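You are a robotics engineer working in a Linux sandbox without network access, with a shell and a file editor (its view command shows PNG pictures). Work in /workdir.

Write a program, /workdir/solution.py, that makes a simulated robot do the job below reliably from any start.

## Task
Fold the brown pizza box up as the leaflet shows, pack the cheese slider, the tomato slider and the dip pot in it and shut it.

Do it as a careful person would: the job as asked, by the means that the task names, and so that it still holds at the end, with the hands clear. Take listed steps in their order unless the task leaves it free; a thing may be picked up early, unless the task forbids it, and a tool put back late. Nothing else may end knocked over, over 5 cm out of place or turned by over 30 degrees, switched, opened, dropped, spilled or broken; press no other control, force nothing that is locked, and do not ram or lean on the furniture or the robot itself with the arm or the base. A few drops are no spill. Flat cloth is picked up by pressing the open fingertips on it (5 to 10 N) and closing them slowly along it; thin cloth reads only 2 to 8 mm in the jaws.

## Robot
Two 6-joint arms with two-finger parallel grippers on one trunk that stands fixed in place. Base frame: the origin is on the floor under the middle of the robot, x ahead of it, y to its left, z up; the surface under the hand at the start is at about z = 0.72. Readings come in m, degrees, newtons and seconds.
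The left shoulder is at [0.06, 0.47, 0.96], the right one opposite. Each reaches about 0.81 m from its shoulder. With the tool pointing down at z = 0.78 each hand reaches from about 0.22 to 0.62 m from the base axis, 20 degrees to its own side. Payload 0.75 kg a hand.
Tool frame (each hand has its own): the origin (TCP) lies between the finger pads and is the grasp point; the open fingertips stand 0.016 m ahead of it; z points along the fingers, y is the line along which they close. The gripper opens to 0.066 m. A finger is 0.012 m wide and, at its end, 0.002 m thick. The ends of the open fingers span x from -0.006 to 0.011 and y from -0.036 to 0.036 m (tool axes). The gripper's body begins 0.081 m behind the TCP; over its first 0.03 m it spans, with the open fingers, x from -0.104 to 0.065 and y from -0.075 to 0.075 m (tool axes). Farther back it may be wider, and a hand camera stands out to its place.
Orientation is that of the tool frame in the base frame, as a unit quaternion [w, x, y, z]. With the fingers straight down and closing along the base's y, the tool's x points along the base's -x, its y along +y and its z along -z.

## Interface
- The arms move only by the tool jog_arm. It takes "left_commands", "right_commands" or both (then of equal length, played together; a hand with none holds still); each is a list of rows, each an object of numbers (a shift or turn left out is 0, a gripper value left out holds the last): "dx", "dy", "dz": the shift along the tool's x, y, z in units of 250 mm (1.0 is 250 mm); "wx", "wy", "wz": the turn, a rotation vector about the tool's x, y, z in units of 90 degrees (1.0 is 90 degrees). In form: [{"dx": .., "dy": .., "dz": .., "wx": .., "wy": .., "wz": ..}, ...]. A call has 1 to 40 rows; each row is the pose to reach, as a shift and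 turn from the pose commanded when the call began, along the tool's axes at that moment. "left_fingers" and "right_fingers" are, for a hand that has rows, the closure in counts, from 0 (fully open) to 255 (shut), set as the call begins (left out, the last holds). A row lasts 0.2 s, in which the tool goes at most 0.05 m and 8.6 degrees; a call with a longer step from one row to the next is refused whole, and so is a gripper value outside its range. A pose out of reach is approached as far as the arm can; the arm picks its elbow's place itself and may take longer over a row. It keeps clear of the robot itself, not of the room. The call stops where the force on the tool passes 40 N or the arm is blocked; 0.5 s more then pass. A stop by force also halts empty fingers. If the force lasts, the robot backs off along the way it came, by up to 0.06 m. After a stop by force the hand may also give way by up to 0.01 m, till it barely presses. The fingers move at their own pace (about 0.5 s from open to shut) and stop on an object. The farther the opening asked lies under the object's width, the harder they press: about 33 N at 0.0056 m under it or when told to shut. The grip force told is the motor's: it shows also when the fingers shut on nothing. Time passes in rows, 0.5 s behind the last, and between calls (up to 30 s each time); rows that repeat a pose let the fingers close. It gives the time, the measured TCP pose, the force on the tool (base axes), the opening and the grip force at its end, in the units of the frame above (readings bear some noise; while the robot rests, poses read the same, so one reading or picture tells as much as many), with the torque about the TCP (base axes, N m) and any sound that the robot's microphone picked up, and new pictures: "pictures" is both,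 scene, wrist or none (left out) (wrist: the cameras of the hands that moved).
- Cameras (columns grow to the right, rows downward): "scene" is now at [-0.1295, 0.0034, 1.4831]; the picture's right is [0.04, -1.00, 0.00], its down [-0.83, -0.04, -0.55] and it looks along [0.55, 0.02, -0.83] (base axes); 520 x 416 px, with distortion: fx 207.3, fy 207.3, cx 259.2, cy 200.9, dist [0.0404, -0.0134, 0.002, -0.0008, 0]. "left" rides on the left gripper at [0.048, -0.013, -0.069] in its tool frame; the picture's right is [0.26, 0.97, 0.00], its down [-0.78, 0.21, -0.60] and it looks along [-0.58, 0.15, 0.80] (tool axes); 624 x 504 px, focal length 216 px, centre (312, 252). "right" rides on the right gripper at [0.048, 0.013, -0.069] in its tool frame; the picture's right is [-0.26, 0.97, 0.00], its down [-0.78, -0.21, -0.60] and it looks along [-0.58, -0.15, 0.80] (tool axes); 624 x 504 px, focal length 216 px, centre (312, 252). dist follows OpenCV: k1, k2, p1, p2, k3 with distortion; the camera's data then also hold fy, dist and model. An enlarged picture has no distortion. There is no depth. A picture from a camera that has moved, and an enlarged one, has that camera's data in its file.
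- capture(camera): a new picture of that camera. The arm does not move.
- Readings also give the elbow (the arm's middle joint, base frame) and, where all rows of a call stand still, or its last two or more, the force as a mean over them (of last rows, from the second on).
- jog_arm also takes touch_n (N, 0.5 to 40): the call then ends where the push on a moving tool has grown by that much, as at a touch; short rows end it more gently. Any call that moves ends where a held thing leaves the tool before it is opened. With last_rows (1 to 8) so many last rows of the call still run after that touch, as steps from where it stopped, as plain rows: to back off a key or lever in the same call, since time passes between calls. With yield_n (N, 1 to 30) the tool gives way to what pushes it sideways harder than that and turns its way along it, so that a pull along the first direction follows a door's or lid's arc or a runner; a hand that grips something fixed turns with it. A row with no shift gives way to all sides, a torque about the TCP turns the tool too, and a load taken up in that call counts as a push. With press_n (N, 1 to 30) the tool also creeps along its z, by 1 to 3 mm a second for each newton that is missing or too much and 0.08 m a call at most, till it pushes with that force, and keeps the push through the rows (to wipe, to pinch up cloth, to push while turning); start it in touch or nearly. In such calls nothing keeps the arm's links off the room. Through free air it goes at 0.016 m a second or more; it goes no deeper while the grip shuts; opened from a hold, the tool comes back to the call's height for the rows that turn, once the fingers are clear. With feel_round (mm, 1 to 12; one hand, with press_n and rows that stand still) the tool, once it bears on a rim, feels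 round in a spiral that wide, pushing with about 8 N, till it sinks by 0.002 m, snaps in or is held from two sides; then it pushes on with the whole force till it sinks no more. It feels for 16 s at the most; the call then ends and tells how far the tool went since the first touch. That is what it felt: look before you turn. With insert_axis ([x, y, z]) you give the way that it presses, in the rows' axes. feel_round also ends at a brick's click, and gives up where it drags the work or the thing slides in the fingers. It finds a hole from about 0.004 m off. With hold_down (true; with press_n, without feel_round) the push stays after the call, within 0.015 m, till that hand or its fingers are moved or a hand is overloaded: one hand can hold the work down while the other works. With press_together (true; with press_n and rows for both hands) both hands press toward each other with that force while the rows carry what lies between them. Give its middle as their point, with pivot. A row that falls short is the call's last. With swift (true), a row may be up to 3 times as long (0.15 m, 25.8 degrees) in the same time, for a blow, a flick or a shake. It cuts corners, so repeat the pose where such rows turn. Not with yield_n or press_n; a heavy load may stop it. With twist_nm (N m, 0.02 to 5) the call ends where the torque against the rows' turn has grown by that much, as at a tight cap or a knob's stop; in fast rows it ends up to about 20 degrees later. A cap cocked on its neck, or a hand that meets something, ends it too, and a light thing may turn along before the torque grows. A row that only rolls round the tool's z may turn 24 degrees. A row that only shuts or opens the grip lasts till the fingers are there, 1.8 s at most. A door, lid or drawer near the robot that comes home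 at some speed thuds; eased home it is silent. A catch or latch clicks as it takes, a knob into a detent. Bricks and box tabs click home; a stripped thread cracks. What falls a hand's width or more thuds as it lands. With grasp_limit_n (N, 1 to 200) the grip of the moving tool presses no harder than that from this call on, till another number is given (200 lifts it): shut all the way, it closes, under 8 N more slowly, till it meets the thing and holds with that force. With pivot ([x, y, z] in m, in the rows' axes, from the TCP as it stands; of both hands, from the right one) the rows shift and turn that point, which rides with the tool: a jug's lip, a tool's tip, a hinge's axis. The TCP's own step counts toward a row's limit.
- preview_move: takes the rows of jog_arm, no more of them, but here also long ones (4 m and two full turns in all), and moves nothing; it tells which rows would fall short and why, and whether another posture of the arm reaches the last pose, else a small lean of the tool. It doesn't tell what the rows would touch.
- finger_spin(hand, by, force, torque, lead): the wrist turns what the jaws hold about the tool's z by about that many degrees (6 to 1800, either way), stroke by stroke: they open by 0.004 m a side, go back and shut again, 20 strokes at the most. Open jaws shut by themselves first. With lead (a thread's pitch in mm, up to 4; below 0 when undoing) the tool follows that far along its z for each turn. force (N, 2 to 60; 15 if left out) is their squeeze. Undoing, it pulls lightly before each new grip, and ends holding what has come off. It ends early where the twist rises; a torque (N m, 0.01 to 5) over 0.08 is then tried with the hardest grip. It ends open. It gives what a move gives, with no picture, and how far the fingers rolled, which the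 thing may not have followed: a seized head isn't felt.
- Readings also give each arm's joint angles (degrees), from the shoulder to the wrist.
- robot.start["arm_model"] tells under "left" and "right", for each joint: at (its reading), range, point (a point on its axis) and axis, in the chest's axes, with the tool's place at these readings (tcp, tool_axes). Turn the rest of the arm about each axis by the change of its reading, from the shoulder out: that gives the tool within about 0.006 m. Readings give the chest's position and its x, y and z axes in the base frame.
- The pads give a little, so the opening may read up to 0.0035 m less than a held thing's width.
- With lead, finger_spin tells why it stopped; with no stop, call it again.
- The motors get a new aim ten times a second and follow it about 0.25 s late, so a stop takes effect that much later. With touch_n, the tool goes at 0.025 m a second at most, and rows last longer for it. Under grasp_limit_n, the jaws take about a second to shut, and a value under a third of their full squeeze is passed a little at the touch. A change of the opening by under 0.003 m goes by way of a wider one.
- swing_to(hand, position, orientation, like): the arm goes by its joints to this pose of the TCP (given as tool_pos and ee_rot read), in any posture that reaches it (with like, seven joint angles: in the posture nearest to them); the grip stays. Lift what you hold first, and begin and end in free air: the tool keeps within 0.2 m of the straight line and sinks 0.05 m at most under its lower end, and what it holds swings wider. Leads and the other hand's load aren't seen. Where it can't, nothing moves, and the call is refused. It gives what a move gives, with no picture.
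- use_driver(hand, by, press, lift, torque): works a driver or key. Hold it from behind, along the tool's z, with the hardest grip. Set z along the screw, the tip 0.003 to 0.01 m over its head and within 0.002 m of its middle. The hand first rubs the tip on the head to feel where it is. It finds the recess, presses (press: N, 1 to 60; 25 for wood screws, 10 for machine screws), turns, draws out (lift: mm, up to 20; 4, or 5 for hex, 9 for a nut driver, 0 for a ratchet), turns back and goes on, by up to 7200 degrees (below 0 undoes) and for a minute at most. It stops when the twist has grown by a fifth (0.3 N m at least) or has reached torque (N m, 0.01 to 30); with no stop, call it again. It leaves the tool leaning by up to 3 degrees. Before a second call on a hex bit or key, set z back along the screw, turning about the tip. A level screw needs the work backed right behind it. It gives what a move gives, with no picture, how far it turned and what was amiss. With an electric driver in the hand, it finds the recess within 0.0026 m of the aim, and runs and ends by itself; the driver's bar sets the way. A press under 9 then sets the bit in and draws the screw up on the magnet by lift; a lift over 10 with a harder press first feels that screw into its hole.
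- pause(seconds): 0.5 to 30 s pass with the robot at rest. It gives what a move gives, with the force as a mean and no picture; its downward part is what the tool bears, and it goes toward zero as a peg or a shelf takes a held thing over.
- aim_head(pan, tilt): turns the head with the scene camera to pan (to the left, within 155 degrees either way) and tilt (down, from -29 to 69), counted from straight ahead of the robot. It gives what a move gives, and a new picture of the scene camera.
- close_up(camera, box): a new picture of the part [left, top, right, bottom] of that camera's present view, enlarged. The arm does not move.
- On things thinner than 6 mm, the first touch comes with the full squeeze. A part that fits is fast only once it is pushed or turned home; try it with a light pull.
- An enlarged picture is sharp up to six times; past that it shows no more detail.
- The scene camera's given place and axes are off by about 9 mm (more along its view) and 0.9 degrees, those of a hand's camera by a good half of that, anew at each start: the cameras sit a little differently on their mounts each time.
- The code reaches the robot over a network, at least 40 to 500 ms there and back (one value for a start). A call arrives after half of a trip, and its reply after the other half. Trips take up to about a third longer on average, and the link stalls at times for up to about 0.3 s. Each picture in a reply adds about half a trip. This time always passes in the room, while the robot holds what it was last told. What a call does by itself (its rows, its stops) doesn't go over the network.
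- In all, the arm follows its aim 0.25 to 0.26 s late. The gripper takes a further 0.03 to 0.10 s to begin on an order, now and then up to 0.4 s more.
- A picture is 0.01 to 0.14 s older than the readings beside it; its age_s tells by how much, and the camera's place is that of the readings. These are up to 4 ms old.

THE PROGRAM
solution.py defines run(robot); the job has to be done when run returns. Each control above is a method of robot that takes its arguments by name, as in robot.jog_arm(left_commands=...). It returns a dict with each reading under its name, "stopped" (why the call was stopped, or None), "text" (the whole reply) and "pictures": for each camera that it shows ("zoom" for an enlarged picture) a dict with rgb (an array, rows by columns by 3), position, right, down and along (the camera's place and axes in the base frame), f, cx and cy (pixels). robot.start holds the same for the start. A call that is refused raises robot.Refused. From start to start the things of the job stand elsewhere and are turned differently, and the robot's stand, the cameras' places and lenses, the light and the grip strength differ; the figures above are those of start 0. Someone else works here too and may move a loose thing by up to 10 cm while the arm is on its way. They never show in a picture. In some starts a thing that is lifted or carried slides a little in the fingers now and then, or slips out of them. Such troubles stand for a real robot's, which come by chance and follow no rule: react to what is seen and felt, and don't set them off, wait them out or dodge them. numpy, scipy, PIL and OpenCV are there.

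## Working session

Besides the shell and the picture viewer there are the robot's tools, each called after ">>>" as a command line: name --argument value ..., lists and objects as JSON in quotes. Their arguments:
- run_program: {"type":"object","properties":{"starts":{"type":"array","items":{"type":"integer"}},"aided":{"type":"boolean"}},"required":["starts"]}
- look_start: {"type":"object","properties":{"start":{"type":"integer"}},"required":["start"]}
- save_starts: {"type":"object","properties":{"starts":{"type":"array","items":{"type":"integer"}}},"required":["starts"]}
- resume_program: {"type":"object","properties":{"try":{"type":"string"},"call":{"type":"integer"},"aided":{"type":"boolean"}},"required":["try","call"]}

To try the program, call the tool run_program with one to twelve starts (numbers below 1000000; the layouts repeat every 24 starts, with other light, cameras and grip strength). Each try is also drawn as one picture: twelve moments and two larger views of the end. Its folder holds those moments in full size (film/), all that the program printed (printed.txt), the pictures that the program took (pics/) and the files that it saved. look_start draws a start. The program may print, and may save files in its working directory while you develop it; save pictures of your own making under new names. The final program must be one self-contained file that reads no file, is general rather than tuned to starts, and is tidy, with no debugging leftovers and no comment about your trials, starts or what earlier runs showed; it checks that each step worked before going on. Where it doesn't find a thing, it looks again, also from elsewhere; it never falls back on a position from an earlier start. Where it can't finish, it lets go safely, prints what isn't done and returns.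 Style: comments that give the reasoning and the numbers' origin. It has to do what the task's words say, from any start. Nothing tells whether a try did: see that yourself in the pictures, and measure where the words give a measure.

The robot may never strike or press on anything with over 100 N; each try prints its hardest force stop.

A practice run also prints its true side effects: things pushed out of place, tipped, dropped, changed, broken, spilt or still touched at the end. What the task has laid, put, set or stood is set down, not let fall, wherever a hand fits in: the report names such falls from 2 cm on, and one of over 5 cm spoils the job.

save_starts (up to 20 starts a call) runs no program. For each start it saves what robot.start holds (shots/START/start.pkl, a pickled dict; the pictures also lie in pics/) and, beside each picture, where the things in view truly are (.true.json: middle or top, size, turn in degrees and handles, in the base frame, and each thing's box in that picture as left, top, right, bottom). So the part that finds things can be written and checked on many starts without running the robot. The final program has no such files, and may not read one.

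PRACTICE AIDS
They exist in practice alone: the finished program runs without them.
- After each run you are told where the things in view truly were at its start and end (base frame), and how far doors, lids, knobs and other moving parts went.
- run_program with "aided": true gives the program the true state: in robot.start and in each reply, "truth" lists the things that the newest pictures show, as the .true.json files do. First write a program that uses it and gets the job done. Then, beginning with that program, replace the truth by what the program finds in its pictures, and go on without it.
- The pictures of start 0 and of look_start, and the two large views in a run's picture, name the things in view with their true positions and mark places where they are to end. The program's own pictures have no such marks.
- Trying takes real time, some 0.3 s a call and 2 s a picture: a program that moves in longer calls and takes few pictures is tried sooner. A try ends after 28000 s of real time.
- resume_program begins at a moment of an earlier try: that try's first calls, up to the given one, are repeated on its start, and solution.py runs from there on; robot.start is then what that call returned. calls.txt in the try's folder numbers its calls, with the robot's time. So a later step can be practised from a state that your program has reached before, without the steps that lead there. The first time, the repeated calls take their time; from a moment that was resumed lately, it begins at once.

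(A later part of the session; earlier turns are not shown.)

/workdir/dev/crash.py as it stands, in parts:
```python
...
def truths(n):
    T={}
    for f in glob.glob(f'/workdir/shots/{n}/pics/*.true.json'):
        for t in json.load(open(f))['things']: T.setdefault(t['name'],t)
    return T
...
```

```bash
cd /workdir; sed -n 320,620p src/f_fold.py
```

```text
        ways = [way(0, first), way(5, first), way(8, frame(R[:, 2], first[:, 1])), way(9, R)]
        self.engage_edge(arm, first, ways[0].tip, ways[0].force, crease.out)
        return ways + [way(angle, R) for angle in range(12, 34, 3)]

    def overbend(self, name, rest):
        """How far to bend a crease for it to rest at 'rest': further each time that it has stayed short."""
        now, last = self.box.angles[name], self.peaks.get(name, 0)
        more = np.clip((rest - now) / 0.64, 6, 15) if last and now > rest_after(last) - 20 else 0
        return max(peak_for(rest), last + more)

    def check_edge(self, arm):
        """An edge that bears on the finger pushes the jaws open, which the gripper's motor feels."""
        if self.reply[arm.name + '_grip_force'] < 1.2:
            raise Miss('the edge slipped off the finger')

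    def lift_edge(self, arm, ways):
        """Follow the ways of start_lift, and on by what the arm trails them: a centimetre, when it is stretched."""
        self.trace(arm, 'lift', ways)
        last = ways[-1]
        for _ in range(2):
            self.check_edge(arm)
            low = ways[-1].tip[2] - arm.pose(arm.measured())[0][2]
            if low > 2:
                last = last._replace(tip=last.tip + UP * low)
                self.trace(arm, 'lift', [last])

    def raise_panel(self, name, rest):
        """Fold a panel up from the table and past its place."""
        peak, crease, start = self.overbend(name, rest), self.box.crease(name), self.box.angles[name]
        alongs = np.linspace(-1, 1, 5) * {'side': 70, 'wing': 32, 'flap': 64}[name[:4]]
        hold, arm, first, (R, swing, along) = self.plan_lift(
            name, lambda *how: self.edge_stroke(name, 0, peak, *how), alongs, (100, 120, 140, 155))
        self.press(hold)
        if start < 8:
            self.lift_edge(arm, self.start_lift(arm, first, R, crease, PANELS[name].reach, along))
            tip = arm.pose()[0]
            self.move(arm, Way(tip, R), Way(tip + crease.out * 18, R))
            start = 6
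        steps = self.edge_stroke(name, start, peak, R, swing, along)
        self.engage_edge(arm, R, steps[0][1].tip, steps[0][1].force, crease.out)
        self.trace(arm, name, [way for _, way in steps[:5]])
        self.check_edge(arm)
        self.trace(arm, name, [way for _, way in steps[5:]])
        self.box, self.peaks[name] = self.box.folded({name: rest_after(peak)}), peak
        self.take(self.robot.pause(seconds=10))
        back = [way for box, way in steps if box.angles[name] > rest_after(peak) - 20][::-3]
        self.move(arm, *[Way(way.tip, way.R, step=20) for way in back[1:]])

    def ear_stroke(self, name, peak, lean, flip):
        """Box and way for each step that turns a pinched ear, the wrist leaning toward the ear's crease.

        The jaws reach 13 mm down and cross the top edge 39 mm from the crease, which leaves the inner finger
        room up to 156 degrees. On the way they bring the side wall to 87 degrees, where the ear's lower edge
        still clears the card under it.
        """
        side, steps = PANELS[name].parent, []
        start, upright = self.box.angles[name], self.box.angles[side]
        for angle in np.linspace(start, peak, int((peak - start) / 5.9) + 2):
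            box = self.box.folded({name: angle, side: np.interp(angle, [start, start + 25], [upright, 87])})
            crease = box.folded({side: min(box.angles[side] + 5, 87)}).crease(name)
            up = crease.along * np.sign(crease.along[2])
            z = np.multiply.outer(sin(lean), crease.radial(angle)) - np.multiply.outer(cos(lean), up)
            u, v = np.sign(PANELS[name].hinge)
            steps.append((box, Way(box.at(u * (88.2 + 39), v * 150.2, CARD / 2, name) + z * 13,
                                   frame(z, np.multiply.outer(flip, crease.normal(angle))))))
        return steps

    def turn_ear(self, name, rest):
        """Pinch an ear and roll the hand about its crease. A mere push would lean the softer side wall over."""
        peak, gap = min(self.overbend(name, rest), 156), 20 if name == 'back ear+' else 30
        lean, flip = np.tile(np.arange(-15, 28, 3.0), 2), np.repeat([1, -1], 15)
        steps = self.ear_stroke(name, peak, lean, flip)
        boxes, ways = zip(*[steps[k] for k in np.linspace(0, len(steps) - 1, 7).astype(int)])
        tips, R = (np.stack(part, 1) for part in list(zip(*ways))[:2])
        u, v = np.sign(PANELS[name].hinge)
        spots = [(a, b) for a in (-40, 0, 40, 55) for b in (-40, 0, 40) if np.hypot(a - 75 * u, b - 70 * v) > 125]
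        spots += [(a, b) for a in (165, 178, 193) for b in (30, 55, 68, 82)]
        work, hold = self.team([(self.rate(arm, R, tips, 20, boxes, [name, PANELS[name].parent], abs(lean) / 5),
                                 self.pressing_plans(self.other(arm), spots, list(boxes[::3]))) for arm in self.arms])
        arm, steps = work.arm, self.ear_stroke(name, peak, lean[work.index], flip[work.index])
        self.press(hold, 16)
        first = steps[0][1]
        self.hover(arm, first.tip - first.R[:, 2] * 32, first.R, gap)
        self.move(arm, first)
        self.pinch(arm)
        self.trace(arm, name, [way for _, way in steps], gap=0, grasp_limit_n=200)
        self.box, self.peaks[name] = self.box.folded({name: rest_after(peak) - 3}), peak
        self.take(self.robot.pause(seconds=15))
        self.move(arm, *[way for box, way in steps[-2::-1] if box.angles[name] > rest_after(peak) - 6])
        self.release(arm, 24)

    def strip(self, wall, top):
        """The box with its front wall at an angle, and the two creases of the wall top sharing the angle 'top'."""
        return self.box.folded({'front wall': wall, 'wall top': top / 2, 'inner wall': top / 2})

    def strip_stroke(self, R, swing, along):
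        """Box and way for each step that raises the front wall, from the free edge of the inner wall on.

        A push out there would fold the wall top over before the wall is up. So as soon as that edge is off
        the table, the finger goes in under it, as near to the wall top as lets the other finger clear the ears.
        """
        foot, steps = self.box.crease('front wall'), []
        walls = np.linspace(max(self.box.angles['front wall'], 22), 89, 12)
        for wall, top, lever in [(0, 0, 51.5), (0, 34, 51.5)] + [(wall, 22, 6) for wall in walls]:
            box = self.strip(wall, top)
            finger = box.crease('inner wall').point(top / 2, lever, along)
            steps.append((box, Way(finger - outer_finger(R, foot.out, FOLD_GAP), R,
                                   0.8 * fold_force(wall, 0, 196, 68) * foot.normal(wall))))
        return steps

    def raise_strip(self):
        hold, arm, first, (R, swing, along) = self.plan_lift('front wall', self.strip_stroke, STRIP_SPOTS,
                                                             (110, 130, 150))
        self.press(hold)
        ways, out = [way for _, way in self.strip_stroke(R, swing, along)[2:]], self.box.axes()[0]
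        edge = self.box.at(204.8, along, 0, 'inner wall')
        if edge[2] < TABLE + 5:
            self.lift_edge(arm, self.start_lift(arm, first, R, self.strip(0, 0).crease('wall top'), 58.3, along))
        else:
            beside = edge - outer_finger(R, out, FOLD_GAP) + out * 12
            self.hover(arm, beside + UP * 15, R, FOLD_GAP)
            self.move(arm, Way(beside - UP * min(edge[2] - TABLE - 1, 20), R))
        self.trace(arm, 'front wall', [ways[0]._replace(force=-3 * out, step=7)] + ways[1:])
        self.box = self.strip(rest_after(89), 15)
        self.take(self.robot.pause(seconds=12))
        tip = ways[-1].tip
        self.move(arm, *[Way(tip + out * ahead + UP * up, R, step=15) for ahead, up in ((35, 5), (65, 35), (70, 70))])

    def tuck_stroke(self, side, flip, along):
        """Box, way and opening for each step that folds the wall top over and the inner wall down.

        The inner finger first presses hard just inside the wall top, which bends that alone, then goes out on
        the inner wall and leads it down. The hand leans outward, so that the other finger gets behind the front
        wall; closing, it keeps that from springing back, and the wall top ends up between the two.
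        """
        out, steps = self.box.axes()[0], []
        rest = [self.box.angles[name] for name in STRIP]
        # The three angles, how far out on the inner wall the finger is, the hand's lean and its downward push.
        keys = [(78, 14, 12, 35, 28, 0), (86, 22, 19, 35, 28, 1), (88, 34, 27, 35, 28, 2), (88, 47, 29, 35, 30, 3),
                (88, 57, 30, 34, 33, 3), (88, 58, 30, 24, 35, 5), (88, 60, 30, 15, 35, 7), (88, 72, 36, 14, 33, 10),
                (88, 82, 46, 16, 29, 10), (88, 86, 58, 21, 22, 8), (89, 86, 68, 30, 13, 5), (89, 86, 72, 44, 4, 2)]
        keys = [(*rest, 34, 28, 0)] * 2 + keys
        for k, (wall, top, inner, lever, lean, push) in enumerate(keys):
            box, R = self.box.folded(dict(zip(STRIP, (wall, top, inner)))), tilted(out, lean + 0 * side, side, flip)
            crease, foot = box.crease('inner wall'), box.crease('front wall')
            finger = crease.point(inner, lever, along)
            if k < 2:       # down beside the free edge, then in under it
                finger += out * (20 * crease.radial(inner) @ out + 12) + UP * 25 * (k == 0)
            gap = 56
            if k > 1 and top + inner > 80:
                gap = (finger - foot.point(wall, 0)) @ foot.normal(wall) / cos(lean + wall - 90) + 1
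            steps.append((box, Way(finger + outer_finger(R, out, gap), R, -UP * push), gap))
        return steps

    def tuck_strip(self):
        side, flip = np.tile(np.arange(-28, 29, 2.0), 2), np.repeat([0, 180], 29)
        spots, options = [(a, b) for a in (-60, -45, -30) for b in (-40, -20, 0, 20, 40)], []
        for along in (50,):
            steps = self.tuck_stroke(side, flip, along)
            boxes, ways, _ = zip(*[steps[k] for k in np.linspace(0, len(steps) - 1, 7).astype(int)])
            tips, R = (np.stack(part, 1) for part in list(zip(*ways))[:2])
            options += [([plan._replace(index=(plan.index, along)) for plan in self.rate(
                arm, R, tips, 40, boxes, STRIP, abs(abs(side) - 20) / 3)],
                self.pressing_plans(self.other(arm), spots, [box for box, _, _ in steps[2:11]])) for arm in self.arms]
        work, hold = self.team(options)
        arm, (i, along) = work.arm, work.index
        steps = self.tuck_stroke(side[i], flip[i], along)
        self.press(hold)
        self.hover(arm, *steps[0][1][:2], steps[0][2])
        for _, way, gap in steps[1:]:
            self.trace(arm, 'front wall', [way], gap=gap)
        self.box, self.heard, arm.holding = self.strip(90, 180), '', False
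        self.seat_tabs(arm, along, steps[-1][1].R)
        self.release(arm, 30)

    def seat_tabs(self, arm, along, R):
        """Squeeze the foot of the inner wall home.

        The tabs are 2 mm too long to pass and scrape over the base. A slight lift eases that,
        and an outward pull adds to the squeeze.
        """
        out, gap = self.box.axes()[0], self.opening(arm)
        self.trace(arm, 'front wall', [Way(self.box.at(93 - gap / 2, along, 9), R, -UP * 3)] * 3, gap=gap + 2)
        for pull in (0, 3, 5, 7, 0, 7, 9, 0, 9, 11):
            gap = self.opening(arm)
            if gap < 11:
                return
            self.trace(arm, 'front wall', [Way(self.box.at(96 - gap / 2, along, 12), R, UP * 3 + out * pull)] * 4, gap=0)
        raise Miss('the inner wall did not come home')

    def press_tabs(self):
        """The tabs stand in their slots; a push on the inner side of the wall top drives them through."""
        plans = [plan for arm in self.arms for plan in self.ridge_plans(arm, 85, (-40, 0, 40), [self.box])]
        if not plans:
            raise Miss('no hand reaches the wall top')
        self.press(max(plans, key=lambda plan: plan.score), 20)

    def bring(self, place, slack=6):
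        """Slide the box to a place where the hands have room: by a wall if one stands, else flat."""
        walls = ('side-', 'side+', 'front wall') if self.box.ground == 'base' else ('front wall',)
        walls = [name for name in walls if self.box.angles[name] > 60]
        slides = 0
        while slides < 4 and norm((self.box.place - place) * [1, 1, 2.5]) > slack:
            self.attempt('slide the box', lambda: self.shift(place, walls) if walls else self.drag(place))
            slides += 1
        return slides

    def fold(self, name, rest, least, how, place, slack):
        self.insist(f'fold the {name}', lambda: self.box.angles[name] > least, lambda: how(name, rest), name, 9,
                    place, slack)

    def clear_place(self, name, wish):
        """A place near the wished one where the named panel can swing up."""
        return self.best_place(wish, [self.box.folded({name: angle}) for angle in (0, 45, 60, 85)], 8)

    def fold_sides(self):
        for name, wish, slack in (('side-', (311, -191, 45), 16), ('side+', (345, -215, 42), 6)):
            self.fold(name, 85, 82, self.raise_panel, self.clear_place(name, wish), slack)

    def fold_ears(self):
        """Once the ear next to the robot's plate is in, the box can come nearer to the left arm."""
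        way = self.ear_stroke('back ear+', 90, np.array([9.0]), np.array([1]))[0][1]
        R = tilted(self.box.axes()[1], np.array([30.0]), 0.0, 90.0)
        place = self.best_place((378, -205, 46), [self.box], 5, [(self.right, 20, way.tip, way.R)],
                                [(self.left, 0, self.box.at(u, 80)[None], R) for u in (180, 195)])
        self.fold('back ear+', 91, 84, self.turn_ear, place, 7)
        place = self.best_place((305, -160, 47), [self.box], 12)
        for name, least in (('front ear+', 81), ('front ear-', 81), ('back ear-', 84)):
            self.fold(name, 91, least, self.turn_ear, place, 12)

    def fold_front(self):
        R = tilted(self.box.axes()[0], np.array([10, 15]), np.array([-3, 20]))
        works = [(self.left, FOLD_GAP, np.array([self.box.at(193, v)] * 2), R) for v in STRIP_SPOTS]
        place = self.best_place((310, -175, 48), [self.box], 8, works)
        self.insist('raise the front wall', lambda: self.box.angles['front wall'] > 42, self.raise_strip,
                    'front wall', 9, place, 9)
        self.save('strip')
        self.insist('fold the inner wall down', lambda: self.box.angles['inner wall'] > 75, self.tuck_strip,
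                    'front wall', 2, place, 14)
        self.insist('click the tabs home', lambda: 'click' in self.heard, self.press_tabs, None, 3)

    def pitched(self, pitch, place, bend=0.0):
        """The box with its nose up. Its lid lies flat on the table once the pitch has passed the crease's bend."""
        return Box(place, 'lid', self.box.angles | {'back wall': max(pitch, bend)}, max(bend - pitch, 0))

    def rock_up(self):
        """Fold the back wall by tipping the rest of the box up about its crease.

        The box stays nose up, as far as the crease keeps its bend. So it can slide on over the things in
        front of it, which brings its lid out from under the robot's plate, flat and in reach.
        """
        start, bend, peak = self.box.place, self.box.angles['back wall'], 97
        end = self.best_place((500, -20, 45), [self.pitched(NOSE_UP - 5, start)], 12)
        pitches = np.r_[np.linspace(bend * (self.box.ground == 'lid'), peak, 13), np.linspace(peak, NOSE_UP, 7)[1:]]
        shares = np.interp(np.maximum.accumulate(pitches) - pitches[0], [0, 20, 45, peak], [0, 0.5, 0.95, 1])
        boxes = [self.pitched(pitch, start + (end - start) * share, bend) for pitch, share in zip(pitches, shares)]
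        arm, ways = self.take_hold(boxes, ['front wall'], 38, 200)
        self.box = boxes[-1]
        self.trace(arm, ('back wall', 'lid', 'back ear+', 'side+', 'side-', 'front wall', 'inner wall'), ways[:13])
        self.take(self.robot.pause(seconds=10))
        self.move(arm, *ways[13:-1])
        self.release(arm, 32)
        self.move(arm, ways[-1])

    def fold_back(self):
        self.insist('fold the back wall', lambda: self.box.ground == 'lid' and self.box.angles['back wall'] > 25,
                    self.rock_up, 'back wall', 4)

    def fold_lid(self):
        """The wings have to stand upright to go in. The flap is left short, so that it rubs and holds the lid."""
        for name, wish, rest, least in (('wing-', (495, -10, 45), 80, 86), ('flap', (495, -10, 45), 62, 55),
                                        ('wing+', (520, -20, 38), 80, 86)):
            self.fold(name, rest, least, self.raise_panel, self.clear_place(name, wish), 14)
            self.save(name)

    def rock_down(self):
        """Put the box back on its base. The lid rises as the nose comes down, and passes the robot's plate."""
        start, pitch, boxes = self.box.place, self.box.angles['back wall'], [self.box]
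        for share, way in ((0.15, 0.1), (0.3, 0.25), (0.45, 0.45), (0.6, 0.65), (0.75, 0.85), (0.88, 1), (1, 1)):
            shape = Box(start, 'lid', self.box.angles, pitch * share)
            place = self.best_place(start + (PACKING_PLACE - start) * way, [shape], 12)
            boxes.append(Box(place, 'lid', self.box.angles, pitch * share))
        self.note('down', [(b.place, round(min(s.distance(rim_points(b)).min() for s in self.room()))) for b in boxes])
        arm, ways = self.take_hold(boxes, ['front wall'], 38, 200)
        self.move(arm, *ways[:-1], rest=1)
        self.box = Box(place, 'base', self.box.angles)
        self.release(arm, 32)
        self.move(arm, ways[-1])

    def stand(self):
        self.insist('put the box on its base', lambda: self.box.ground == 'base', self.rock_down, 'back wall', 4)
```

```bash
cd /workdir; cat src/g_pack.py src/z_run.py dev/harness.py dev/t1.py dev/t4.py dev/mk.py
```

```text
# ---------------------------------------------------------------- packing and shutting

# The items' shapes as circles (radius, height), measured in pictures, and the colours that show them:
# a slider has far more red than blue, the pot's lid far more red than green.
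Item = namedtuple('Item', 'radius height circles colour')
SLIDER = Item(27.5, 42.0, ((25, 2), (27, 10), (27.5, 27), (22, 36), (10, 41)), (0, 2, 0.85))
POT = Item(26.0, 28.0, ((26, 28),), (0, 1, 0.6))
ITEMS = {'cheese slider': SLIDER, 'tomato slider': SLIDER, 'dip pot': POT}
FLOOR = TABLE + 3.5     # the tray's and the box's alike
GENTLE_GRIP = 4.0       # buns dent from 7 N on
LOOSE_GAP = 62.0        # lets an item go without shoving its neighbours
GRIP_HEIGHT = 27.0      # of the TCP over an item's underside
CARRY_HEIGHT = 69.0     # of an item's underside: just over the walls
# Places in the box (u, v) that keep an item a centimetre from where the flap and the wings come down.
SLOTS = [(u, v) for u in (-42, -22, -2, 18, 38) for v in (-50, -25, 0, 25, 50)]


def item_slab(name, foot):
    radius, height = ITEMS[name].radius - 3, ITEMS[name].height
    return Slab([(radius * cos(a), radius * sin(a)) for a in range(0, 360, 30)], height, t=np.array(foot, float))


def silhouette(item, foot, eye, step):
    """Points on an item's outline, seen from the eye, and outward steps there."""
    around = np.c_[cos(np.arange(0, 360, 10)), sin(np.arange(0, 360, 10))]
    cloud = np.concatenate([np.c_[around * radius, np.full(36, FLOOR + height)] for radius, height in item.circles])
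    outward = around @ frame(foot - eye, np.array([0.0, 1, 0]))[:, :2].T
    return cloud[(cloud @ outward.T).argmax(0)], outward * step


def find_item(views, item, foot, reach, taken=()):
    """Where such an item stands, within reach of 'foot' and not at a place taken; None if none shows."""
    images = [view.stronger(*item.colour) for view in views]
    for reach, step in ((reach, 7), (9, 1.5), (2, 0.5)):
        places = grid([*foot[:2], 0], reach, step)
        for other in taken:
            places = places[norm(places[:, :2] - other[:2]) > (48 if step > 2 else 0)]
        place, contrast = best_match([(view, image, *silhouette(item, foot, view.eye, step + 1.5))
                                      for view, image in zip(views, images)], places)
        foot = np.r_[place[:2], FLOOR]
        NOTES.append(round(contrast, 2))
        if step > 2 and contrast < 0.3:
            return None
    return foot


NOTES = []


class Packer(Folder):
    def survey(self):
        """Find the three items, wherever they are. Of the two sliders, the tomato one shows more red."""
        middle = np.array([520.0, 0.0, FLOOR])
        for tries in range(3):
            views = [self.zoom_view(middle, 430)] + [self.hand_view(arm) for arm in self.arms if tries]
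            feet = []
            for item in (POT, SLIDER, SLIDER):
                foot = find_item(views, item, middle, 400, feet)
                feet += [] if foot is None else [foot]
            if len(feet) == 3:
                break
            self.look_around()
        else:
            raise GiveUp('the sliders and the dip pot are not all to be seen')
        red, body = views[0].stronger(*POT.colour), grid([0, 0, 18], 27, 1.5)
        feet[1:] = sorted(feet[1:], key=lambda foot: sample(red, views[0].project(foot + body)).mean())
        self.note('survey', feet, [sample(red, views[0].project(foot + body)).mean() for foot in feet])
        for name, foot in zip(('dip pot', 'cheese slider', 'tomato slider'), feet):
            self.things[name] = item_slab(name, foot)
        if not any(map(self.packed, ITEMS)):
            self.things['tray'] = find_tray(views[0], np.mean(feet, axis=0))

    def spot(self, arm, name):
        """From close above, the hand's own camera tells best where its fingers will meet the item."""
        foot = find_item([self.hand_view(arm)], ITEMS[name], self.things[name].t, 14)
        self.note('spot', name, foot)
        if foot is None:
            raise Miss(f'the {name} is not where it was')
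        return foot

    def packed(self, name):
        u, v, _ = self.box.axes() @ (self.things[name].t - self.box.at(0, 0))
        return abs(u + 2) < 60 and abs(v) < 68

    def grips(self, foot, gap, *gone):
        """Either hand's poses at an item that stands at 'foot', worst first; 'index' tells how the item is held."""
        lean, veer, flip = (a.ravel() for a in np.meshgrid(np.arange(0, 50, 3.5), np.arange(-90, 91, 10), (90, 270)))
        things, plans = self.things, []
        self.things = {name: slab for name, slab in things.items() if name not in (*gone, 'tray')}
        for arm in self.arms:
            R = rot(2, np.radians(veer)) @ tilted(unit((arm.shoulder - foot) * [1, 1, 0]), lean, 0 * lean, flip)
            tips = np.array([foot, [*foot[:2], TABLE + CARRY_HEIGHT]]) + UP * GRIP_HEIGHT + (R @ TIP)[:, None]
            plans += [plan._replace(index=(arm, lean[plan.index], flip[plan.index])) for plan in self.rate(
                arm, R, tips, gap, [self.box], ['base'], lean / 6 + abs(veer) / 20, len(R))][::-1]
        self.things = things
        return plans

    def plan_packing(self, name):
        """The poses at the item and at its slot, chosen so that those still to come find room for the fingers too.

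        The hand leans alike in both, so the item stays level.
        """
        names = [name] + [other for other in ITEMS if other != name and not self.packed(other)]
        feet = np.array([self.box.at(*slot) for slot in SLOTS] + [self.things[n].t for n in ITEMS if n not in names])
        picks = [{plan.index: plan for plan in self.grips(self.things[other].t, FULL_GAP, *names[:k + 1])}
                 for k, other in enumerate(names)]
        places, scores, crowding = {}, {}, {}
        for slot, foot in enumerate(feet[:len(SLOTS)]):
            plans = self.grips(foot, LOOSE_GAP, *ITEMS)
            if plans:
                places[slot] = plans
                scores[slot] = [np.array([min(plan.score, pick[plan.index].score) if plan.index in pick and
                                          abs(plan.q - pick[plan.index].q).max() < 2.2 else -np.inf for plan in plans])
                                for pick in picks]
                balls = np.array([plan.balls[0] for plan in plans])[:, None] - feet[:, None]
                clear = np.maximum(norm(balls[..., :2]) - 27.5, balls[..., 2] - 42) - RADII
                crowding[slot] = 3 * np.maximum(6 - clear.min(-1), 0)
        best, taken = (-np.inf,), list(range(len(SLOTS), len(feet)))
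        for slots in itertools.permutations(places, len(names)):
            apart = min(norm(a - b) for a, b in itertools.combinations(feet[[*slots, *taken]], 2))
            if apart > 59:
                values = [scores[slot][k] - crowding[slot][:, [*slots[:k], *taken]].sum(1) for k, slot in enumerate(slots)]
                worth = min(map(np.max, values)) + np.mean([value.max() for value in values]) + 2 * min(apart, 68)
                if worth > best[0]:
                    best = worth, places[slots[0]][values[0].argmax()]
        if len(best) == 1:
            raise Miss(f'no hand can take the {name} to a free place in the box')
        self.note('worth', round(best[0]))
        return picks[0][best[1].index], best[1]

    def pack_item(self, name):
        pick, place = self.plan_packing(name)
        arm, (grasp, lifted, placed, over) = pick.arm, [Way(tip, plan.R) for plan in (pick, place) for tip in plan.tips]
        self.note('carry', name, arm.name, round(pick.score), round(place.score), 'lean', np.degrees(np.arccos(-grasp.R[2, 2])), 'slot', self.local(placed.tip - placed.R @ TIP))
        self.make_room(arm, np.r_[pick.q, place.q])
        self.hover(arm, *lifted[:2], FULL_GAP)
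        shift = self.spot(arm, name) - self.things[name].t
        grasp, lifted = (way._replace(tip=way.tip + shift) for way in (grasp, lifted))
        self.approach(arm, grasp, ITEMS[name].height - 2)
        self.show(arm, 'grasp')
        arm.holding = True
        self.move(arm, gap=0, rest=8, grasp_limit_n=GENTLE_GRIP)
        self.show(arm, 'shut')
        self.check_held(arm, name)
        try:
            self.move(arm, lifted._replace(step=15), over._replace(step=20))
            self.check_held(arm, name)
            self.check_place()
            self.approach(arm, placed._replace(tip=placed.tip - UP), 12)
            self.show(arm, 'placed')
        except Miss:
            if self.opening(arm) > ITEMS[name].radius:      # still held: put it back rather than let it fall
                tip, R = arm.pose()
                self.move(arm, Way(np.r_[tip[:2], lifted.tip[2]], R), lifted._replace(step=20), grasp)
            raise
        self.things[name] = item_slab(name, placed.tip - placed.R @ TIP - UP * GRIP_HEIGHT)
        self.release(arm, LOOSE_GAP)
        self.move(arm, over._replace(step=15))

    def approach(self, arm, way, height):
        """Come straight down to a way, taking out what the arm is off at some height above it."""
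        above = way._replace(tip=way.tip + UP * height)
        self.move(arm, above._replace(tip=above.tip + UP * 6, step=15), rest=1)
        self.settle(arm)
        self.move(arm, above, way._replace(step=6), rest=1)

    def check_held(self, arm, name):
        if self.opening(arm) < ITEMS[name].radius:
            raise Miss(f'the {name} is not in the fingers')

    def pack(self):
        """Each time all three are looked for anew: one may have been moved, or have slipped out on the way."""
        for _ in range(8):
            self.survey()
            if self.bring(self.best_place(PACKING_PLACE, [self.box], 12), 35):
                self.survey()
            names = [name for name in ITEMS if not self.packed(name)]
            if not names:
                return
            self.attempt(f'pack the {names[0]}', lambda: self.pack_item(names[0]))
            self.save(names[0].split()[0])
        raise GiveUp(f'could not pack the {names[0]}')

    def lid_stroke(self, back, side, flip, along):
        """Box, way and opening for each step that swings the lid over and leads its flap in behind the front wall.

        The rear finger pushes the lid up and slides toward its end, which pulls the back wall upright before the
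        wings reach the ears. Then it slides back, and the front finger comes down on the flap and bends it in.
        """
        out, steps = self.box.axes()[0], []
        wall, lid, flap = (self.box.angles[name] for name in ('back wall', 'lid', 'flap'))
        # Back wall, lid and flap, how far the rear finger is from the lid's end, the lean, the opening and the push.
        keys = [(wall + (90 - wall) * f, lid + (38 - lid) * f, flap, np.interp(f, [0, 0.6, 1], [18, 36, 15]),
                 -back * (1 - f), 66, 0) for f in np.linspace(0, 1, 13)]
        keys += [(90, 45, flap, 14, 0, 66, 0), (90, 53, flap, 16, 0, 66, 0), (90, 59, flap, 32, 0, 66, 0),
                 (90, 64, flap, 48, 2, 66, 1), (90, 66, 85, 53, 7, 62, 3), (90, 67, 100, 55, 11, 57, 5),
                 (90, 68, 110, 55, 13, 52, 6), (90, 73, 108, 55, 12, 53, 6), (90, 78, 105, 55, 10, 54, 6)]
        for wall, lid, flap, depth, lean, gap, push in keys:
            box, R = self.box.folded({'back wall': wall, 'lid': lid, 'flap': flap}), tilted(out, lean + 0 * side, side, flip)
            crease = box.crease('lid')
            tip = under_edge(crease.point(lid, PANELS['lid'].reach, -along), crease.radial(lid), -out, depth, R, gap)
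            steps.append((box, Way(tip, R, crease.normal(lid) * min(lid / 30, 1.4) - out * push), gap))
        return steps

    def shut_lid(self):
        n, out, options = 150, self.box.axes()[0], []
        back, side, flip = self.rng.uniform(-15, 25, n), self.rng.uniform(-25, 25, n), self.rng.choice([0, 180], n)
        for along in (-30, 0):
            steps = self.lid_stroke(back, side, flip, along)
            boxes, ways, _ = zip(*[steps[k] for k in np.linspace(0, len(steps) - 1, 8).astype(int)])
            tips, R = (np.stack(part, 1) for part in list(zip(*ways))[:2])
            plans = self.rate(self.right, R, tips, FULL_GAP, boxes, ('lid', 'flap', *STRIP), abs(side) / 4 + abs(back) / 8)
            options.append(([plan._replace(index=(plan.index, along)) for plan in plans],
                            self.ridge_plans(self.left, 90, (80, 86), [self.box, steps[-1][0]])))
        work, hold = self.team(options)
        arm, (i, along) = work.arm, work.index
        steps = self.lid_stroke(back[i], side[i], flip[i], along)
        self.press(hold, 16)
        first = steps[0][1]
        self.hover(arm, first.tip - out * 8 - first.R[:, 2] * 30, first.R, FULL_GAP)
        self.move(arm, first._replace(tip=first.tip - out * 8))
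        names = ('back wall', 'lid', 'flap', 'wing+', 'wing-')
        self.trace(arm, names, [way for _, way, gap in steps[:15]])
        for _, way, gap in steps[15:]:
            self.trace(arm, names, [way], gap=gap)
        self.box = self.box.folded({'back wall': 90, 'lid': 78, 'flap': 90})
        self.trace(arm, names, [way._replace(force=-UP)], gap=FULL_GAP)
        holder = hold.arm
        self.move(holder, Way(hold.tips[0], hold.R), Way(hold.tips[0] + UP * 20 + out * 25, hold.R))
        R = tilted(out, 0.0, side[i], flip[i])
        self.trace(arm, names, [Way(self.box.at(60, along, height), R, -UP * push, 5)
                                for height, push in ((74, 3), (66, 5), (59, 8), (58, 10))])
        self.take(self.robot.pause(seconds=20))
        self.box = self.box.folded({'lid': 90})
        self.trace(arm, names, [Way(self.box.at(60, along, height), R) for height in (62, 75, 110)])

    def shut(self):
        self.insist('shut the lid', lambda: self.box.angles['lid'] > 84, self.shut_lid, 'lid', 3,
                    self.best_place(PACKING_PLACE, [self.box], 12), 45)


def run(robot):
    worker = Packer(robot)
    steps = [('find the box', worker.find_bearings), ('find what goes into it', worker.survey),
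             ('fold the sides up', worker.fold_sides), ('fold the ears in', worker.fold_ears),
             ('fold the front wall up and over', worker.fold_front), ('fold the back wall up', worker.fold_back),
             ('fold the wings and the flap in', worker.fold_lid), ('put the box on its base', worker.stand),
             ('pack the sliders and the dip pot', worker.pack), ('shut the lid', worker.shut)]
    try:
        while steps:
            steps[0][1]()
            steps.pop(0)
        print('The box is folded, packed and shut.')
    except (GiveUp, Miss) as trouble:
        print(f'Stopped: {trouble}. Not done: {"; ".join(what for what, _ in steps)}.')
    finally:
        worker.stand_clear()
import pickle, time
np.set_printoptions(precision=1, suppress=True, linewidth=200)
TRUE={'left side':'side-','right side':'side+','left front ear':'front ear-','right front ear':'front ear+','left back ear':'back ear-','right back ear':'back ear+','left lid wing':'wing-','right lid wing':'wing+','lid flap':'flap'}
SHORT=lambda k:''.join(w[0] for w in k.split()).upper()+k[-1]*(k[-1] in'+-')
I=lambda v:'['+' '.join('%.0f'%x for x in v)+']'
class Counter:
    def __init__(s,robot,n=0): s._r=robot; s.start=robot.start; s.Refused=robot.Refused; s.n=n; s.known={}; s.fresh={}
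    def __getattr__(s,k):
        f=getattr(s._r,k)
        def g(**a):
            r=f(**a); s.n+=1; s.learn(r); return r
        return g
    def learn(s,r):
        s.last=r.get('truth')
        for t in r.get('truth') or []:
            k=t['name'].replace('brown pizza box','').strip() or 'base'; k=TRUE.get(k,k); s.known[k]=s.fresh[k]=t
def true_box(fresh,box):
    ang={k:t['now'] for k,t in fresh.items() if 'now' in t and k in PANELS}; b=box.folded(ang); P=[];Q=[]
    for k,t in fresh.items():
        if k=='base': P.append(b.at(0,0,1.5,'base')); Q.append(t['centre'])
        elif k in PANELS and k in('side+','side-','front wall','back wall','lid','flap'): P.append(b.crease(k).middle); Q.append(t['pivot'])
    if len(P)<3: return b,None
    P=np.array(P);Q=np.array(Q)*1000+[0,0,.5]; p=P[:,:2]-P[:,:2].mean(0); q=Q[:,:2]-Q[:,:2].mean(0)
    a=np.arctan2(np.sum(p[:,0]*q[:,1]-p[:,1]*q[:,0]),np.sum(p*q)); R=rot(2,a)[:2,:2]
    return b.moved(np.r_[Q[:,:2].mean(0)+R@(b.place[:2]-P[:,:2].mean(0)),b.place[2]+np.degrees(a)]),abs(Q[:,2]-P[:,2]).max()
def known_things(T):
    o={}
    for k in('cheese slider','tomato slider','dip pot'):
        if k in T: c=np.array(T[k]['centre'])*1000; o[k]=item_slab(k,np.r_[c[:2],c[2]-T[k]['size'][2]*500])
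    if 'order tray' in T: t=T['order tray']; o['tray']=Slab(rectangle(-50,50,-135,135),9,rot(2,np.radians(t['yaw'])),np.r_[np.array(t['centre'][:2])*1000,TABLE])
    if 'pizza box leaflet' in T: c=np.array(T['pizza box leaflet']['centre'])*1000; yaw=T['pizza box leaflet']['yaw']
    else: c=np.array([420,-500,853.]); yaw=-135
    R=rot(2,np.radians(yaw))@rot(0,np.radians(54)); o['leaflet']=Slab(rectangle(-210,210,-200,164),60,R,c-R[:,2]*60)
    return o
class Dev(TOP):
    def __init__(s,robot,state=None):
        s.log=open('log.txt','w'); s.rec=[]; s.shots=[]; s.off=np.zeros(3); s.fine=s.both=s.rescue=False; s.told={}
        c=Counter(robot); c.learn(robot.start)
        if state: c.start=state['stub']
        super().__init__(c)
        if state:
            for arm,d in zip(s.arms,state['arms']): arm.__dict__.update(d)
            s.box=Box(*state['box']); s.robot.n=state['n']; s.things={k:item_slab(k,np.r_[v[3][:2],max(v[3][2],723)]) if k in ITEMS else Slab(*v) for k,v in state['things'].items()}
            s.__dict__.update({{'shift':'off'}.get(k,k):v for k,v in state['more'].items()}); s.scene=View(state['scene'],None,None); s.scene.R,s.scene.eye=s.camera(s.scene,s.errors)
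    def say(s,*a): print(s.robot.n,*a,file=s.log,flush=True)
    def save(s,name):
        v=s.scene; R,e=v.told
        pickle.dump(dict(arms=[a.__dict__ for a in s.arms],box=(s.box.place,s.box.ground,s.box.angles),n=s.robot.n,things={k:(t.corners,t.thickness,t.R,t.t) for k,t in s.things.items()},
            more={k:getattr(s,k) for k in('errors','off','peaks') if hasattr(s,k)},scene=dict(right=R[:,0],down=R[:,1],along=R[:,2],position=e/1000,f=v.focal[0],cx=v.centre[0],cy=v.centre[1],dist=v.lens,rgb=None)),open(f'state_{name}.pkl','wb'))
        s.say('STATE',name,'t=%.0f'%s.reply.get('t',0))
    def take(s,r):
        for l in r['text'].split('\n'):
            if getattr(s,'reply',None) is not None and l and not l.startswith(('t:','left_','right_','chest','head pan','left joints allow','right joints allow','stops so far','picture','scene','left:','right:','truth','zoom')): s.say('|',l[:220])
        return super().take(r)
    def play(s,paths,gaps=None,**k):
        try: super().play(paths,gaps,**k)
        finally:
            for a in paths: s.rec.append((s.robot.n,a.name,a.q,a.measured(),a.sliding,a.force,np.array(s.reply[a.name+'_wrist_force']),a.sent,a.offsets))
            pickle.dump(s.rec,open('rec.pkl','wb'))
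    def view(s,picture,arm=None):
        v=super().view(picture,arm)
        s.shots.append(dict(n=s.robot.n,arm=arm and arm.name,pic={k:x for k,x in picture.items() if k!='rgb'},read=[a.read for a in s.arms],gaps=[a.gap for a in s.arms],errors=s.errors,box=s.box and (s.box.place,s.box.ground,s.box.angles),truth=s.robot.last))
        pickle.dump(s.shots,open('shots.pkl','wb')); return v
    def note(s,what,*a):
        if what=='team':
            sc,w,h=a
            if w is None: s.say('team none'); return
            d=lambda p:f"{p.arm.name[0]} {p.score:.0f} at {I(s.local(p.tips[0])[:2])} z {I(100*(s.box.axes()@p.R.reshape(-1,3,3)[-1][:,2])[:2])}"
            s.say(f'team {sc:.0f} apart {arm_to_arm(w.balls[:,None],h.balls).min():.0f}:',d(w),'|',d(h))
        elif what=='look': s.judge(*a)
        elif what=='check':
            if norm(a[0])>9: s.say('   check',a[0])
        elif what=='survey': s.red=a[1]
        elif what=='spot': s.say('   spot',a[0],s.item_error(*a),NOTES[:]); NOTES.clear()
        else: s.say(what,*a)
    def local(s,p): return s.box.axes()@(p-s.box.at(0,0,0))
    def show(s,arm,tag=''):
        p=arm.pose(arm.measured())[0]; A=s.box.axes()
        s.say(' ',tag,arm.name[0],'tip',I(s.local(p)),'err',I(A@(p-arm.pose()[0])),'ff',I(A@arm.force),'F',I(A@s.reply[arm.name+'_wrist_force']),'gap %.1f'%s.opening(arm),'grip',s.reply[arm.name+'_grip_force'])
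    def tell(s,tag=''):
        b,dz=true_box(s.robot.fresh,s.box)
        s.say('   T',tag,b.place+s.off,'' if dz is None or dz<2.5 else f'dz {dz:.0f}',' '.join(f"{SHORT(k)}={t['now']:.0f}" for k,t in sorted(s.robot.fresh.items()) if abs(t.get('now',0))>0.5))
        return b
    def peek(s,tag='',cam='scene'):
        s.robot.fresh={}; s.robot.capture(camera=cam); return s.tell(tag)
    def trace(s,arm,name,ways,**k):
        if not s.fine: s.move(arm,*ways,rest=1,**k); s.show(arm,name); return
        for i in range(0,len(ways),s.fine):
            s.robot.fresh={}; s.move(arm,*ways[i:i+s.fine],pictures='both' if s.both else 'scene',**k); k={}; F=s.robot.fresh
            names=('front wall','wall top','inner wall','side+','side-') if name=='front wall' else (name,) if isinstance(name,str) else name
            s.show(arm,' '.join('%s=%.0f'%(SHORT(n),F[n]['now']) for n in names if n in F))
    def look_around(s,panel=None):
        s.robot.fresh={}; return super().look_around(panel)
    def look(s,panel=None,before=None):
        try: super().look(panel,before)
        except GiveUp:
            if not s.rescue: raise
            s.say('BAD gave up')
        if s.rescue and s.bad: s.box=s.bad
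    def judge(s,box,shares):
        F=s.robot.fresh; s.bad=None; al=lambda b:' '.join(f"{SHORT(k)}={a:.0f}" for k,a in b.angles.items() if abs(a)>3 and k!='inner wall')
        if not F: s.say('   L',np.round(shares,2).tolist(),box.place,box.ground[0],al(box)); return
        T,dz=true_box(F,box)
        if dz and dz>8:
            T2,dz2=true_box(F,Box(box.place,'lid' if box.ground=='base' else 'base',box.angles))
            if dz2<dz: T,dz=T2,dz2
        d=box.place-T.place-s.off; top=lambda b:b.angles['wall top']+b.angles['inner wall']
        e={SHORT(k):box.angles[k]-T.angles[k] for k in PANELS if k not in('wall top','inner wall') and k in F}; e['top']=(top(box)-top(T))/2
        if norm(d*[1,1,3])>9 or max(map(abs,e.values()))>9 or (T.ground!=box.ground and T.angles['back wall']>5): s.bad=T.moved(T.place+s.off)
        s.say('   L'+' BAD'*bool(s.bad),np.round(shares,2).tolist(),I(T.place+s.off),T.ground[0]+(f' dz {dz:.0f}' if dz and dz>3 else ''),' '.join(f"{SHORT(k)}={t['now']:.0f}" for k,t in sorted(F.items()) if abs(t.get('now',0))>2 and abs(t['now']-s.told.get(k,0))>2),'| err',d,' '.join(f'{k}{v:+.0f}' for k,v in e.items() if abs(v)>2.5))
        s.told.update({k:t['now'] for k,t in F.items() if 'now' in t and abs(t['now']-s.told.get(k,0))>2})
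    def item_error(s,name,foot):
        t=s.robot.known.get(name); return I(foot[:2]-np.array(t['centre'][:2])*1000-s.off[:2]) if t and foot is not None else foot
    def survey(s):
        NOTES.clear(); super().survey(); t=s.robot.known.get('order tray'); r=s.things['tray']
        s.say('   survey',[s.item_error(k,s.things[k].t) for k in ITEMS],[I(s.local(s.things[k].t)[:2]) for k in ITEMS if s.packed(k)],NOTES[::3],'red',np.round(s.red,2).tolist(),'tray',t and (I(r.t[:2]-np.array(t['centre'][:2])*1000-s.off[:2]),round((np.degrees(np.arctan2(r.R[1,0],r.R[0,0]))-t['yaw']+90)%180-90))); NOTES.clear()
    def begin(s):
        s.find_bearings(); b,_=true_box(s.robot.known,s.box); s.off=(s.box.place-b.place)*bool(s.robot.known)
        L=s.things['leaflet']; t=s.robot.known.get('pizza box leaflet')
        s.say('cal',I(s.box.place),'off truth',s.off,'leaflet',t and I(L.world([0,0,60])-np.array(t['centre'])*1000),'offsets',I(np.degrees(s.left.offsets)),I(np.degrees(s.right.offsets)))
        s.survey(); s.save('cal')
_init=View.__init__
def _vi(s,p,arm,balls): _init(s,p if p['rgb'] is not None else dict(p,rgb=np.zeros((416,520,3),np.uint8)),arm,balls)
View.__init__=_vi
def AB(a,b,h=45): return np.array([(a+b)/2**.5,(a-b)/2**.5,h])
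def run(robot):
    global STATE
    if STATE:
        q=np.radians([np.delete(robot.start[n+'_joint angles'],2)*Arm(n).signs for n in('left','right')])
        STATE=min(STATE,key=lambda st:abs(np.array([a['read'] for a in st['arms']])-q).sum())
    d=Dev(robot,STATE)
    try: test(d)
    except Exception as e:
        import traceback; d.say(traceback.format_exc()[-900:])
    d.say('END t=%.0f cpu %.0f'%(d.reply.get('t',0),time.process_time()))
def test(d):
    d.rescue=True
    if not STATE: d.begin()
    else: d.look()
    A=lambda k:d.box.angles[k]
    if A('front wall')<80:
        if A('back ear+')<30: d.fold_sides(); d.save('sides')
        if A('front wall')<8: d.fold_ears(); d.save('ears')
        d.fold_front(); d.save('front')
    if A('wing+')<80 or d.box.ground=='lid':
        d.fold_back(); d.save('up')
        d.fold_lid(); d.stand(); d.save('down')
    d.pack(); d.shut(); d.stand_clear()
def test(d):
    d.begin(); d.look(); d.check_place()
    for name in ITEMS:
        plan=max(d.grips(d.things[name].t,FULL_GAP,name),key=lambda p:p.score)
        d.make_room(plan.arm,plan.q); d.fly(plan.arm,plan.tips[1],plan.R,FULL_GAP); d.move(plan.arm,rest=1); d.spot(plan.arm,name)
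import sys,glob,pickle,base64,re
# mk.py test.py [state.pkl ...]
s=''.join(open(f).read() for f in sorted(glob.glob('/workdir/src/[a-y]_*.py')))
top=re.findall(r'^class (\w+)\((?:Watcher|Folder|Packer|Closer|Mover|Tracker|Finder)\)',s,re.M)[-1]
s+=f'TOP={top}\n'+open('/workdir/dev/harness.py').read()+open(sys.argv[1]).read()
if len(sys.argv)>2:
    stub=pickle.load(open('/workdir/shots/1/start.pkl','rb')); stub.pop('arm_model'); stub['text']=''
    for p in stub['pictures'].values(): p['rgb']=None
    S=[dict(pickle.load(open(f,'rb')),stub=stub) for f in sys.argv[2:]]
    s+="\nimport base64\nSTATE=pickle.loads(base64.b64decode('%s'))\n"%base64.b64encode(pickle.dumps(S)).decode(); print('resume call',[st['n'] for st in S])
else: s+='\nSTATE=None\n'
open('/workdir/solution.py','w').write(s)
```

```bash
cd /workdir; cat dev/feas.py dev/load.py dev/crash.py; cat > /tmp/p8.py <<'E'
import sys; sys.path.insert(0,'/workdir/dev')
from load import truths
import numpy as np
for n in range(24):
    T=truths(n)
    o=[]
    for k in ('cheese slider','tomato slider','dip pot'):
        if k in T:
            c=np.array(T[k]['centre'])*1000; o.append('%s (%.0f %.0f) L%.0f R%.0f'%(k[0],c[0],c[1],np.hypot(c[0]-60,c[1]-470),np.hypot(c[0]-60,c[1]+470)))
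    print(n,' | '.join(o))
E
OMP_NUM_THREADS=1 python3 /tmp/p8.py
```

```text
exec(open('/workdir/dev/load.py').read())
TOP=[v for k,v in list(globals().items()) if isinstance(v,type) and issubclass(v,Mover)][-1]
def AB(a,b,h=45): return np.array([(a+b)/2**.5,(a-b)/2**.5,h])
class F(TOP):
    def note(s,w,*a): s.noted=a
def mk(n=0):
    f=F(Still(n)); T=truths(n); src=open('/workdir/dev/harness.py').read(); exec(src[src.index('def known_things'):src.index('class Dev')],globals()); f.things=known_things(T); return f
def why(f,arm,tips,R,gap,boxes,touched=()):
    q=arm.solve(np.array(tips),np.array(R)); o=[]
    for k,(qq,b) in enumerate(zip(q,boxes)):
        if not np.isfinite(qq).all(): o.append('unreach'); continue
        B=arm.balls(qq,gap); d={n:s.distance(B)-RADII for n,s in dict(f.things,plate=PLATE).items()}
        for n,s in b.slabs.items(): x=s.distance(B)-RADII; x[:FINGER_COUNT]+=999 if n in touched else 10; x[:2]=999; d[n]=x
        n=min(d,key=lambda n:d[n].min()); o.append(f"q{np.degrees(qq[[1,3,4,5]]).round().astype(int).tolist()} {n}#{d[n].argmin()}:{d[n].min():.0f}")
    return ' | '.join(o)
import glob,pickle,json,sys,time
_src=''.join(open(f).read() for f in sorted(glob.glob('/workdir/src/[a-y]_*.py')))
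open('/tmp/all.py','w').write(_src); exec(compile(_src,'/tmp/all.py','exec'))
np.set_printoptions(precision=1,suppress=True,linewidth=170)
from PIL import Image
class Still:
    def __init__(s,n): s.start=pickle.load(open(f'/workdir/shots/{n}/start.pkl','rb'))
def truths(n):
    T={}
    for f in glob.glob(f'/workdir/shots/{n}/pics/*.true.json'):
        for t in json.load(open(f))['things']: T.setdefault(t['name'],t)
    if 'order tray' not in T:
        d=np.array(T['tomato slider']['centre'])-T['dip pot']['centre']; T['order tray']=dict(centre=T['cheese slider']['centre'],yaw=np.degrees(np.arctan2(d[1],d[0]))-90)
    return T
# runs solution.py against an ideal kinematic robot, to catch crashes before a remote run
import sys,os,pickle,copy
src=open('/workdir/solution.py').read(); G={}; exec(compile(src,'/workdir/solution.py','exec'),G); globals().update(G)
os.makedirs('/tmp/dry',exist_ok=True); os.chdir('/tmp/dry')
class Ideal:
    Refused=RuntimeError
    def __init__(s):
        s.start=pickle.load(open('/workdir/shots/%s/start.pkl'%(sys.argv[1] if len(sys.argv)>1 else 1),'rb')); s.r=dict(s.start,text='',truth=[]); s.arms={h:Arm(h) for h in('left','right')}; s.pose={}
        for k,h in enumerate(s.arms):
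            w,x,y,z=s.r[h+'_ee_rot']; s.put(h,*(STATE[0]['arms'][k]['sent'] if STATE else (np.array(s.r[h+'_tool_pos'])*1000,Rotation.from_quat([x,y,z,w]).as_matrix())))
    def put(s,h,p,R):
        s.pose[h]=p,R; a=s.arms[h]; q=a.solve(p+R@TIP,R)
        if not np.isfinite(q).all(): print('command out of reach',h); return
        s.r[h+'_tool_pos']=list(p/1000); s.r[h+'_ee_rot']=list(np.roll(Rotation.from_matrix(R).as_quat(),1)); s.r[h+'_joint angles']=list(np.insert(np.degrees(q*a.signs),2,0))
    def jog_arm(s,**k):
        for h in s.arms:
            if h+'_commands' in k:
                c=k[h+'_commands'][-1]; p,R=s.pose[h]; s.put(h,p+R@[c['dx'],c['dy'],c['dz']]*250,R@turn(np.array([c['wx'],c['wy'],c['wz']])*np.pi/2))
            if h+'_fingers' in k: s.r[h+'_finger_gap']=np.interp(k[h+'_fingers'],[0,80,160,255],[.066,.045,.024,.002])
        s.r['t']+=0.9+0.2*max(len(k.get(h+'_commands',[])) for h in s.arms); return dict(s.r)
    def pause(s,seconds): s.r['t']+=seconds; return dict(s.r)
    def aim_head(s,**k): return dict(s.r)
    def capture(s,camera): return dict(s.r)
    def close_up(s,camera,box): return dict(s.r,pictures={'zoom':s.start['pictures']['scene']})
import json,glob
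def truths(n):
    T={}
    for f in glob.glob(f'/workdir/shots/{n}/pics/*.true.json'):
        for t in json.load(open(f))['things']: T.setdefault(t['name'],t)
    return T
D=G['Dev']; n0=int(sys.argv[1]) if len(sys.argv)>1 else 1
D.locate=lambda s,views,box,panel,reach:(box.folded({n:a+12*(n[:4]=='wing' and 70<a<86) for n,a in box.angles.items()}),0.9)
fit0=D.fit; D.fit=lambda s,views,box,*a,**k:(box,s.errors,0.9)
G['find_leaflet']=lambda *a:known_things(truths(n0))['leaflet']; G['slide_box']=lambda v,b,*a:b
def survey(s):
    if 'dip pot' not in s.things: s.things.update(known_things(truths(n0)))
D.survey=survey; D.spot=lambda s,arm,name:s.things[name].t
tabs=D.press_tabs
def press_tabs(s): tabs(s); s.heard+='click'
D.press_tabs=press_tabs
G['Dev'].check_edge=G['Dev'].check_held=lambda *a:None
G['run'](Ideal()); L=open('log.txt').read().split('\n'); print('\n'.join(l[:200] for l in L[-int(os.environ.get('N',12)):]))
0 c (562 -11) L695 R680 | t (510 60) L609 R695 | d (615 -82) L783 R677
1 c (539 97) L607 R742 | t (487 27) L615 R655 | d (592 168) L612 R831
2 c (595 161) L618 R827 | t (540 229) L537 R848 | d (651 93) L701 R816
3 c (598 176) L613 R841 | t (513 196) L529 R805 | d (684 155) L699 R883
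4 c (595 89) L657 R774 | t (540 20) L658 R686 | d (650 157) L668 R861
5 c (586 170) L606 R828 | t (530 238) L524 R850 | d (642 103) L688 R817
6 c (552 115) L607 R764 | t (499 44) L612 R676 | d (604 186) L614 R852
7 c (486 49) L599 R671 | t (441 125) L514 R707 | d (531 -26) L684 R647
8 c (638 99) L687 R811 | t (580 33) L679 R723 | d (696 166) L705 R899
9 c (521 110) L585 R741 | t (542 195) L555 R821 | d (501 24) L627 R662
10 c (517 159) L553 R777 | t (577 223) L573 R865 | d (457 95) L546 R691
11 c (552 69) L635 R730 | t (562 156) L592 R802 | d (543 -19) L687 R661
12 c (552 136) L595 R781 | t (522 53) L622 R698 | d (583 218) L581 R864
13 c (607 176) L621 R846 | t (650 253) L629 R933 | d (564 99) L626 R760
14 c (629 132) L662 R828 | t (673 208) L667 R914 | d (584 56) L668 R742
15 c (592 201) L596 R856 | t (622 284) L592 R940 | d (563 118) L614 R774
16 c (625 178) L636 R860 | t (665 256) L642 R945 | d (585 100) L642 R775
17 c (489 70) L587 R690 | t (572 41) L668 R723 | d (406 98) L508 R665
18 c (612 164) L631 R841 | t (696 190) L695 R917 | d (528 137) L574 R766
19 c (491 144) L540 R750 | t (537 219) L539 R838 | d (445 69) L556 R662
20 c (594 38) L687 R737 | t (656 101) L701 R825 | d (532 -24) L683 R649
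21 c (516 122) L574 R747 | t (497 36) L616 R669 | d (536 208) L543 R828
22 c (500 97) L577 R718 | t (588 107) L641 R782 | d (413 88) L520 R660
23 c (539 78) L619 R728 | t (553 -9) L687 R675 | d (525 165) L556 R787
```

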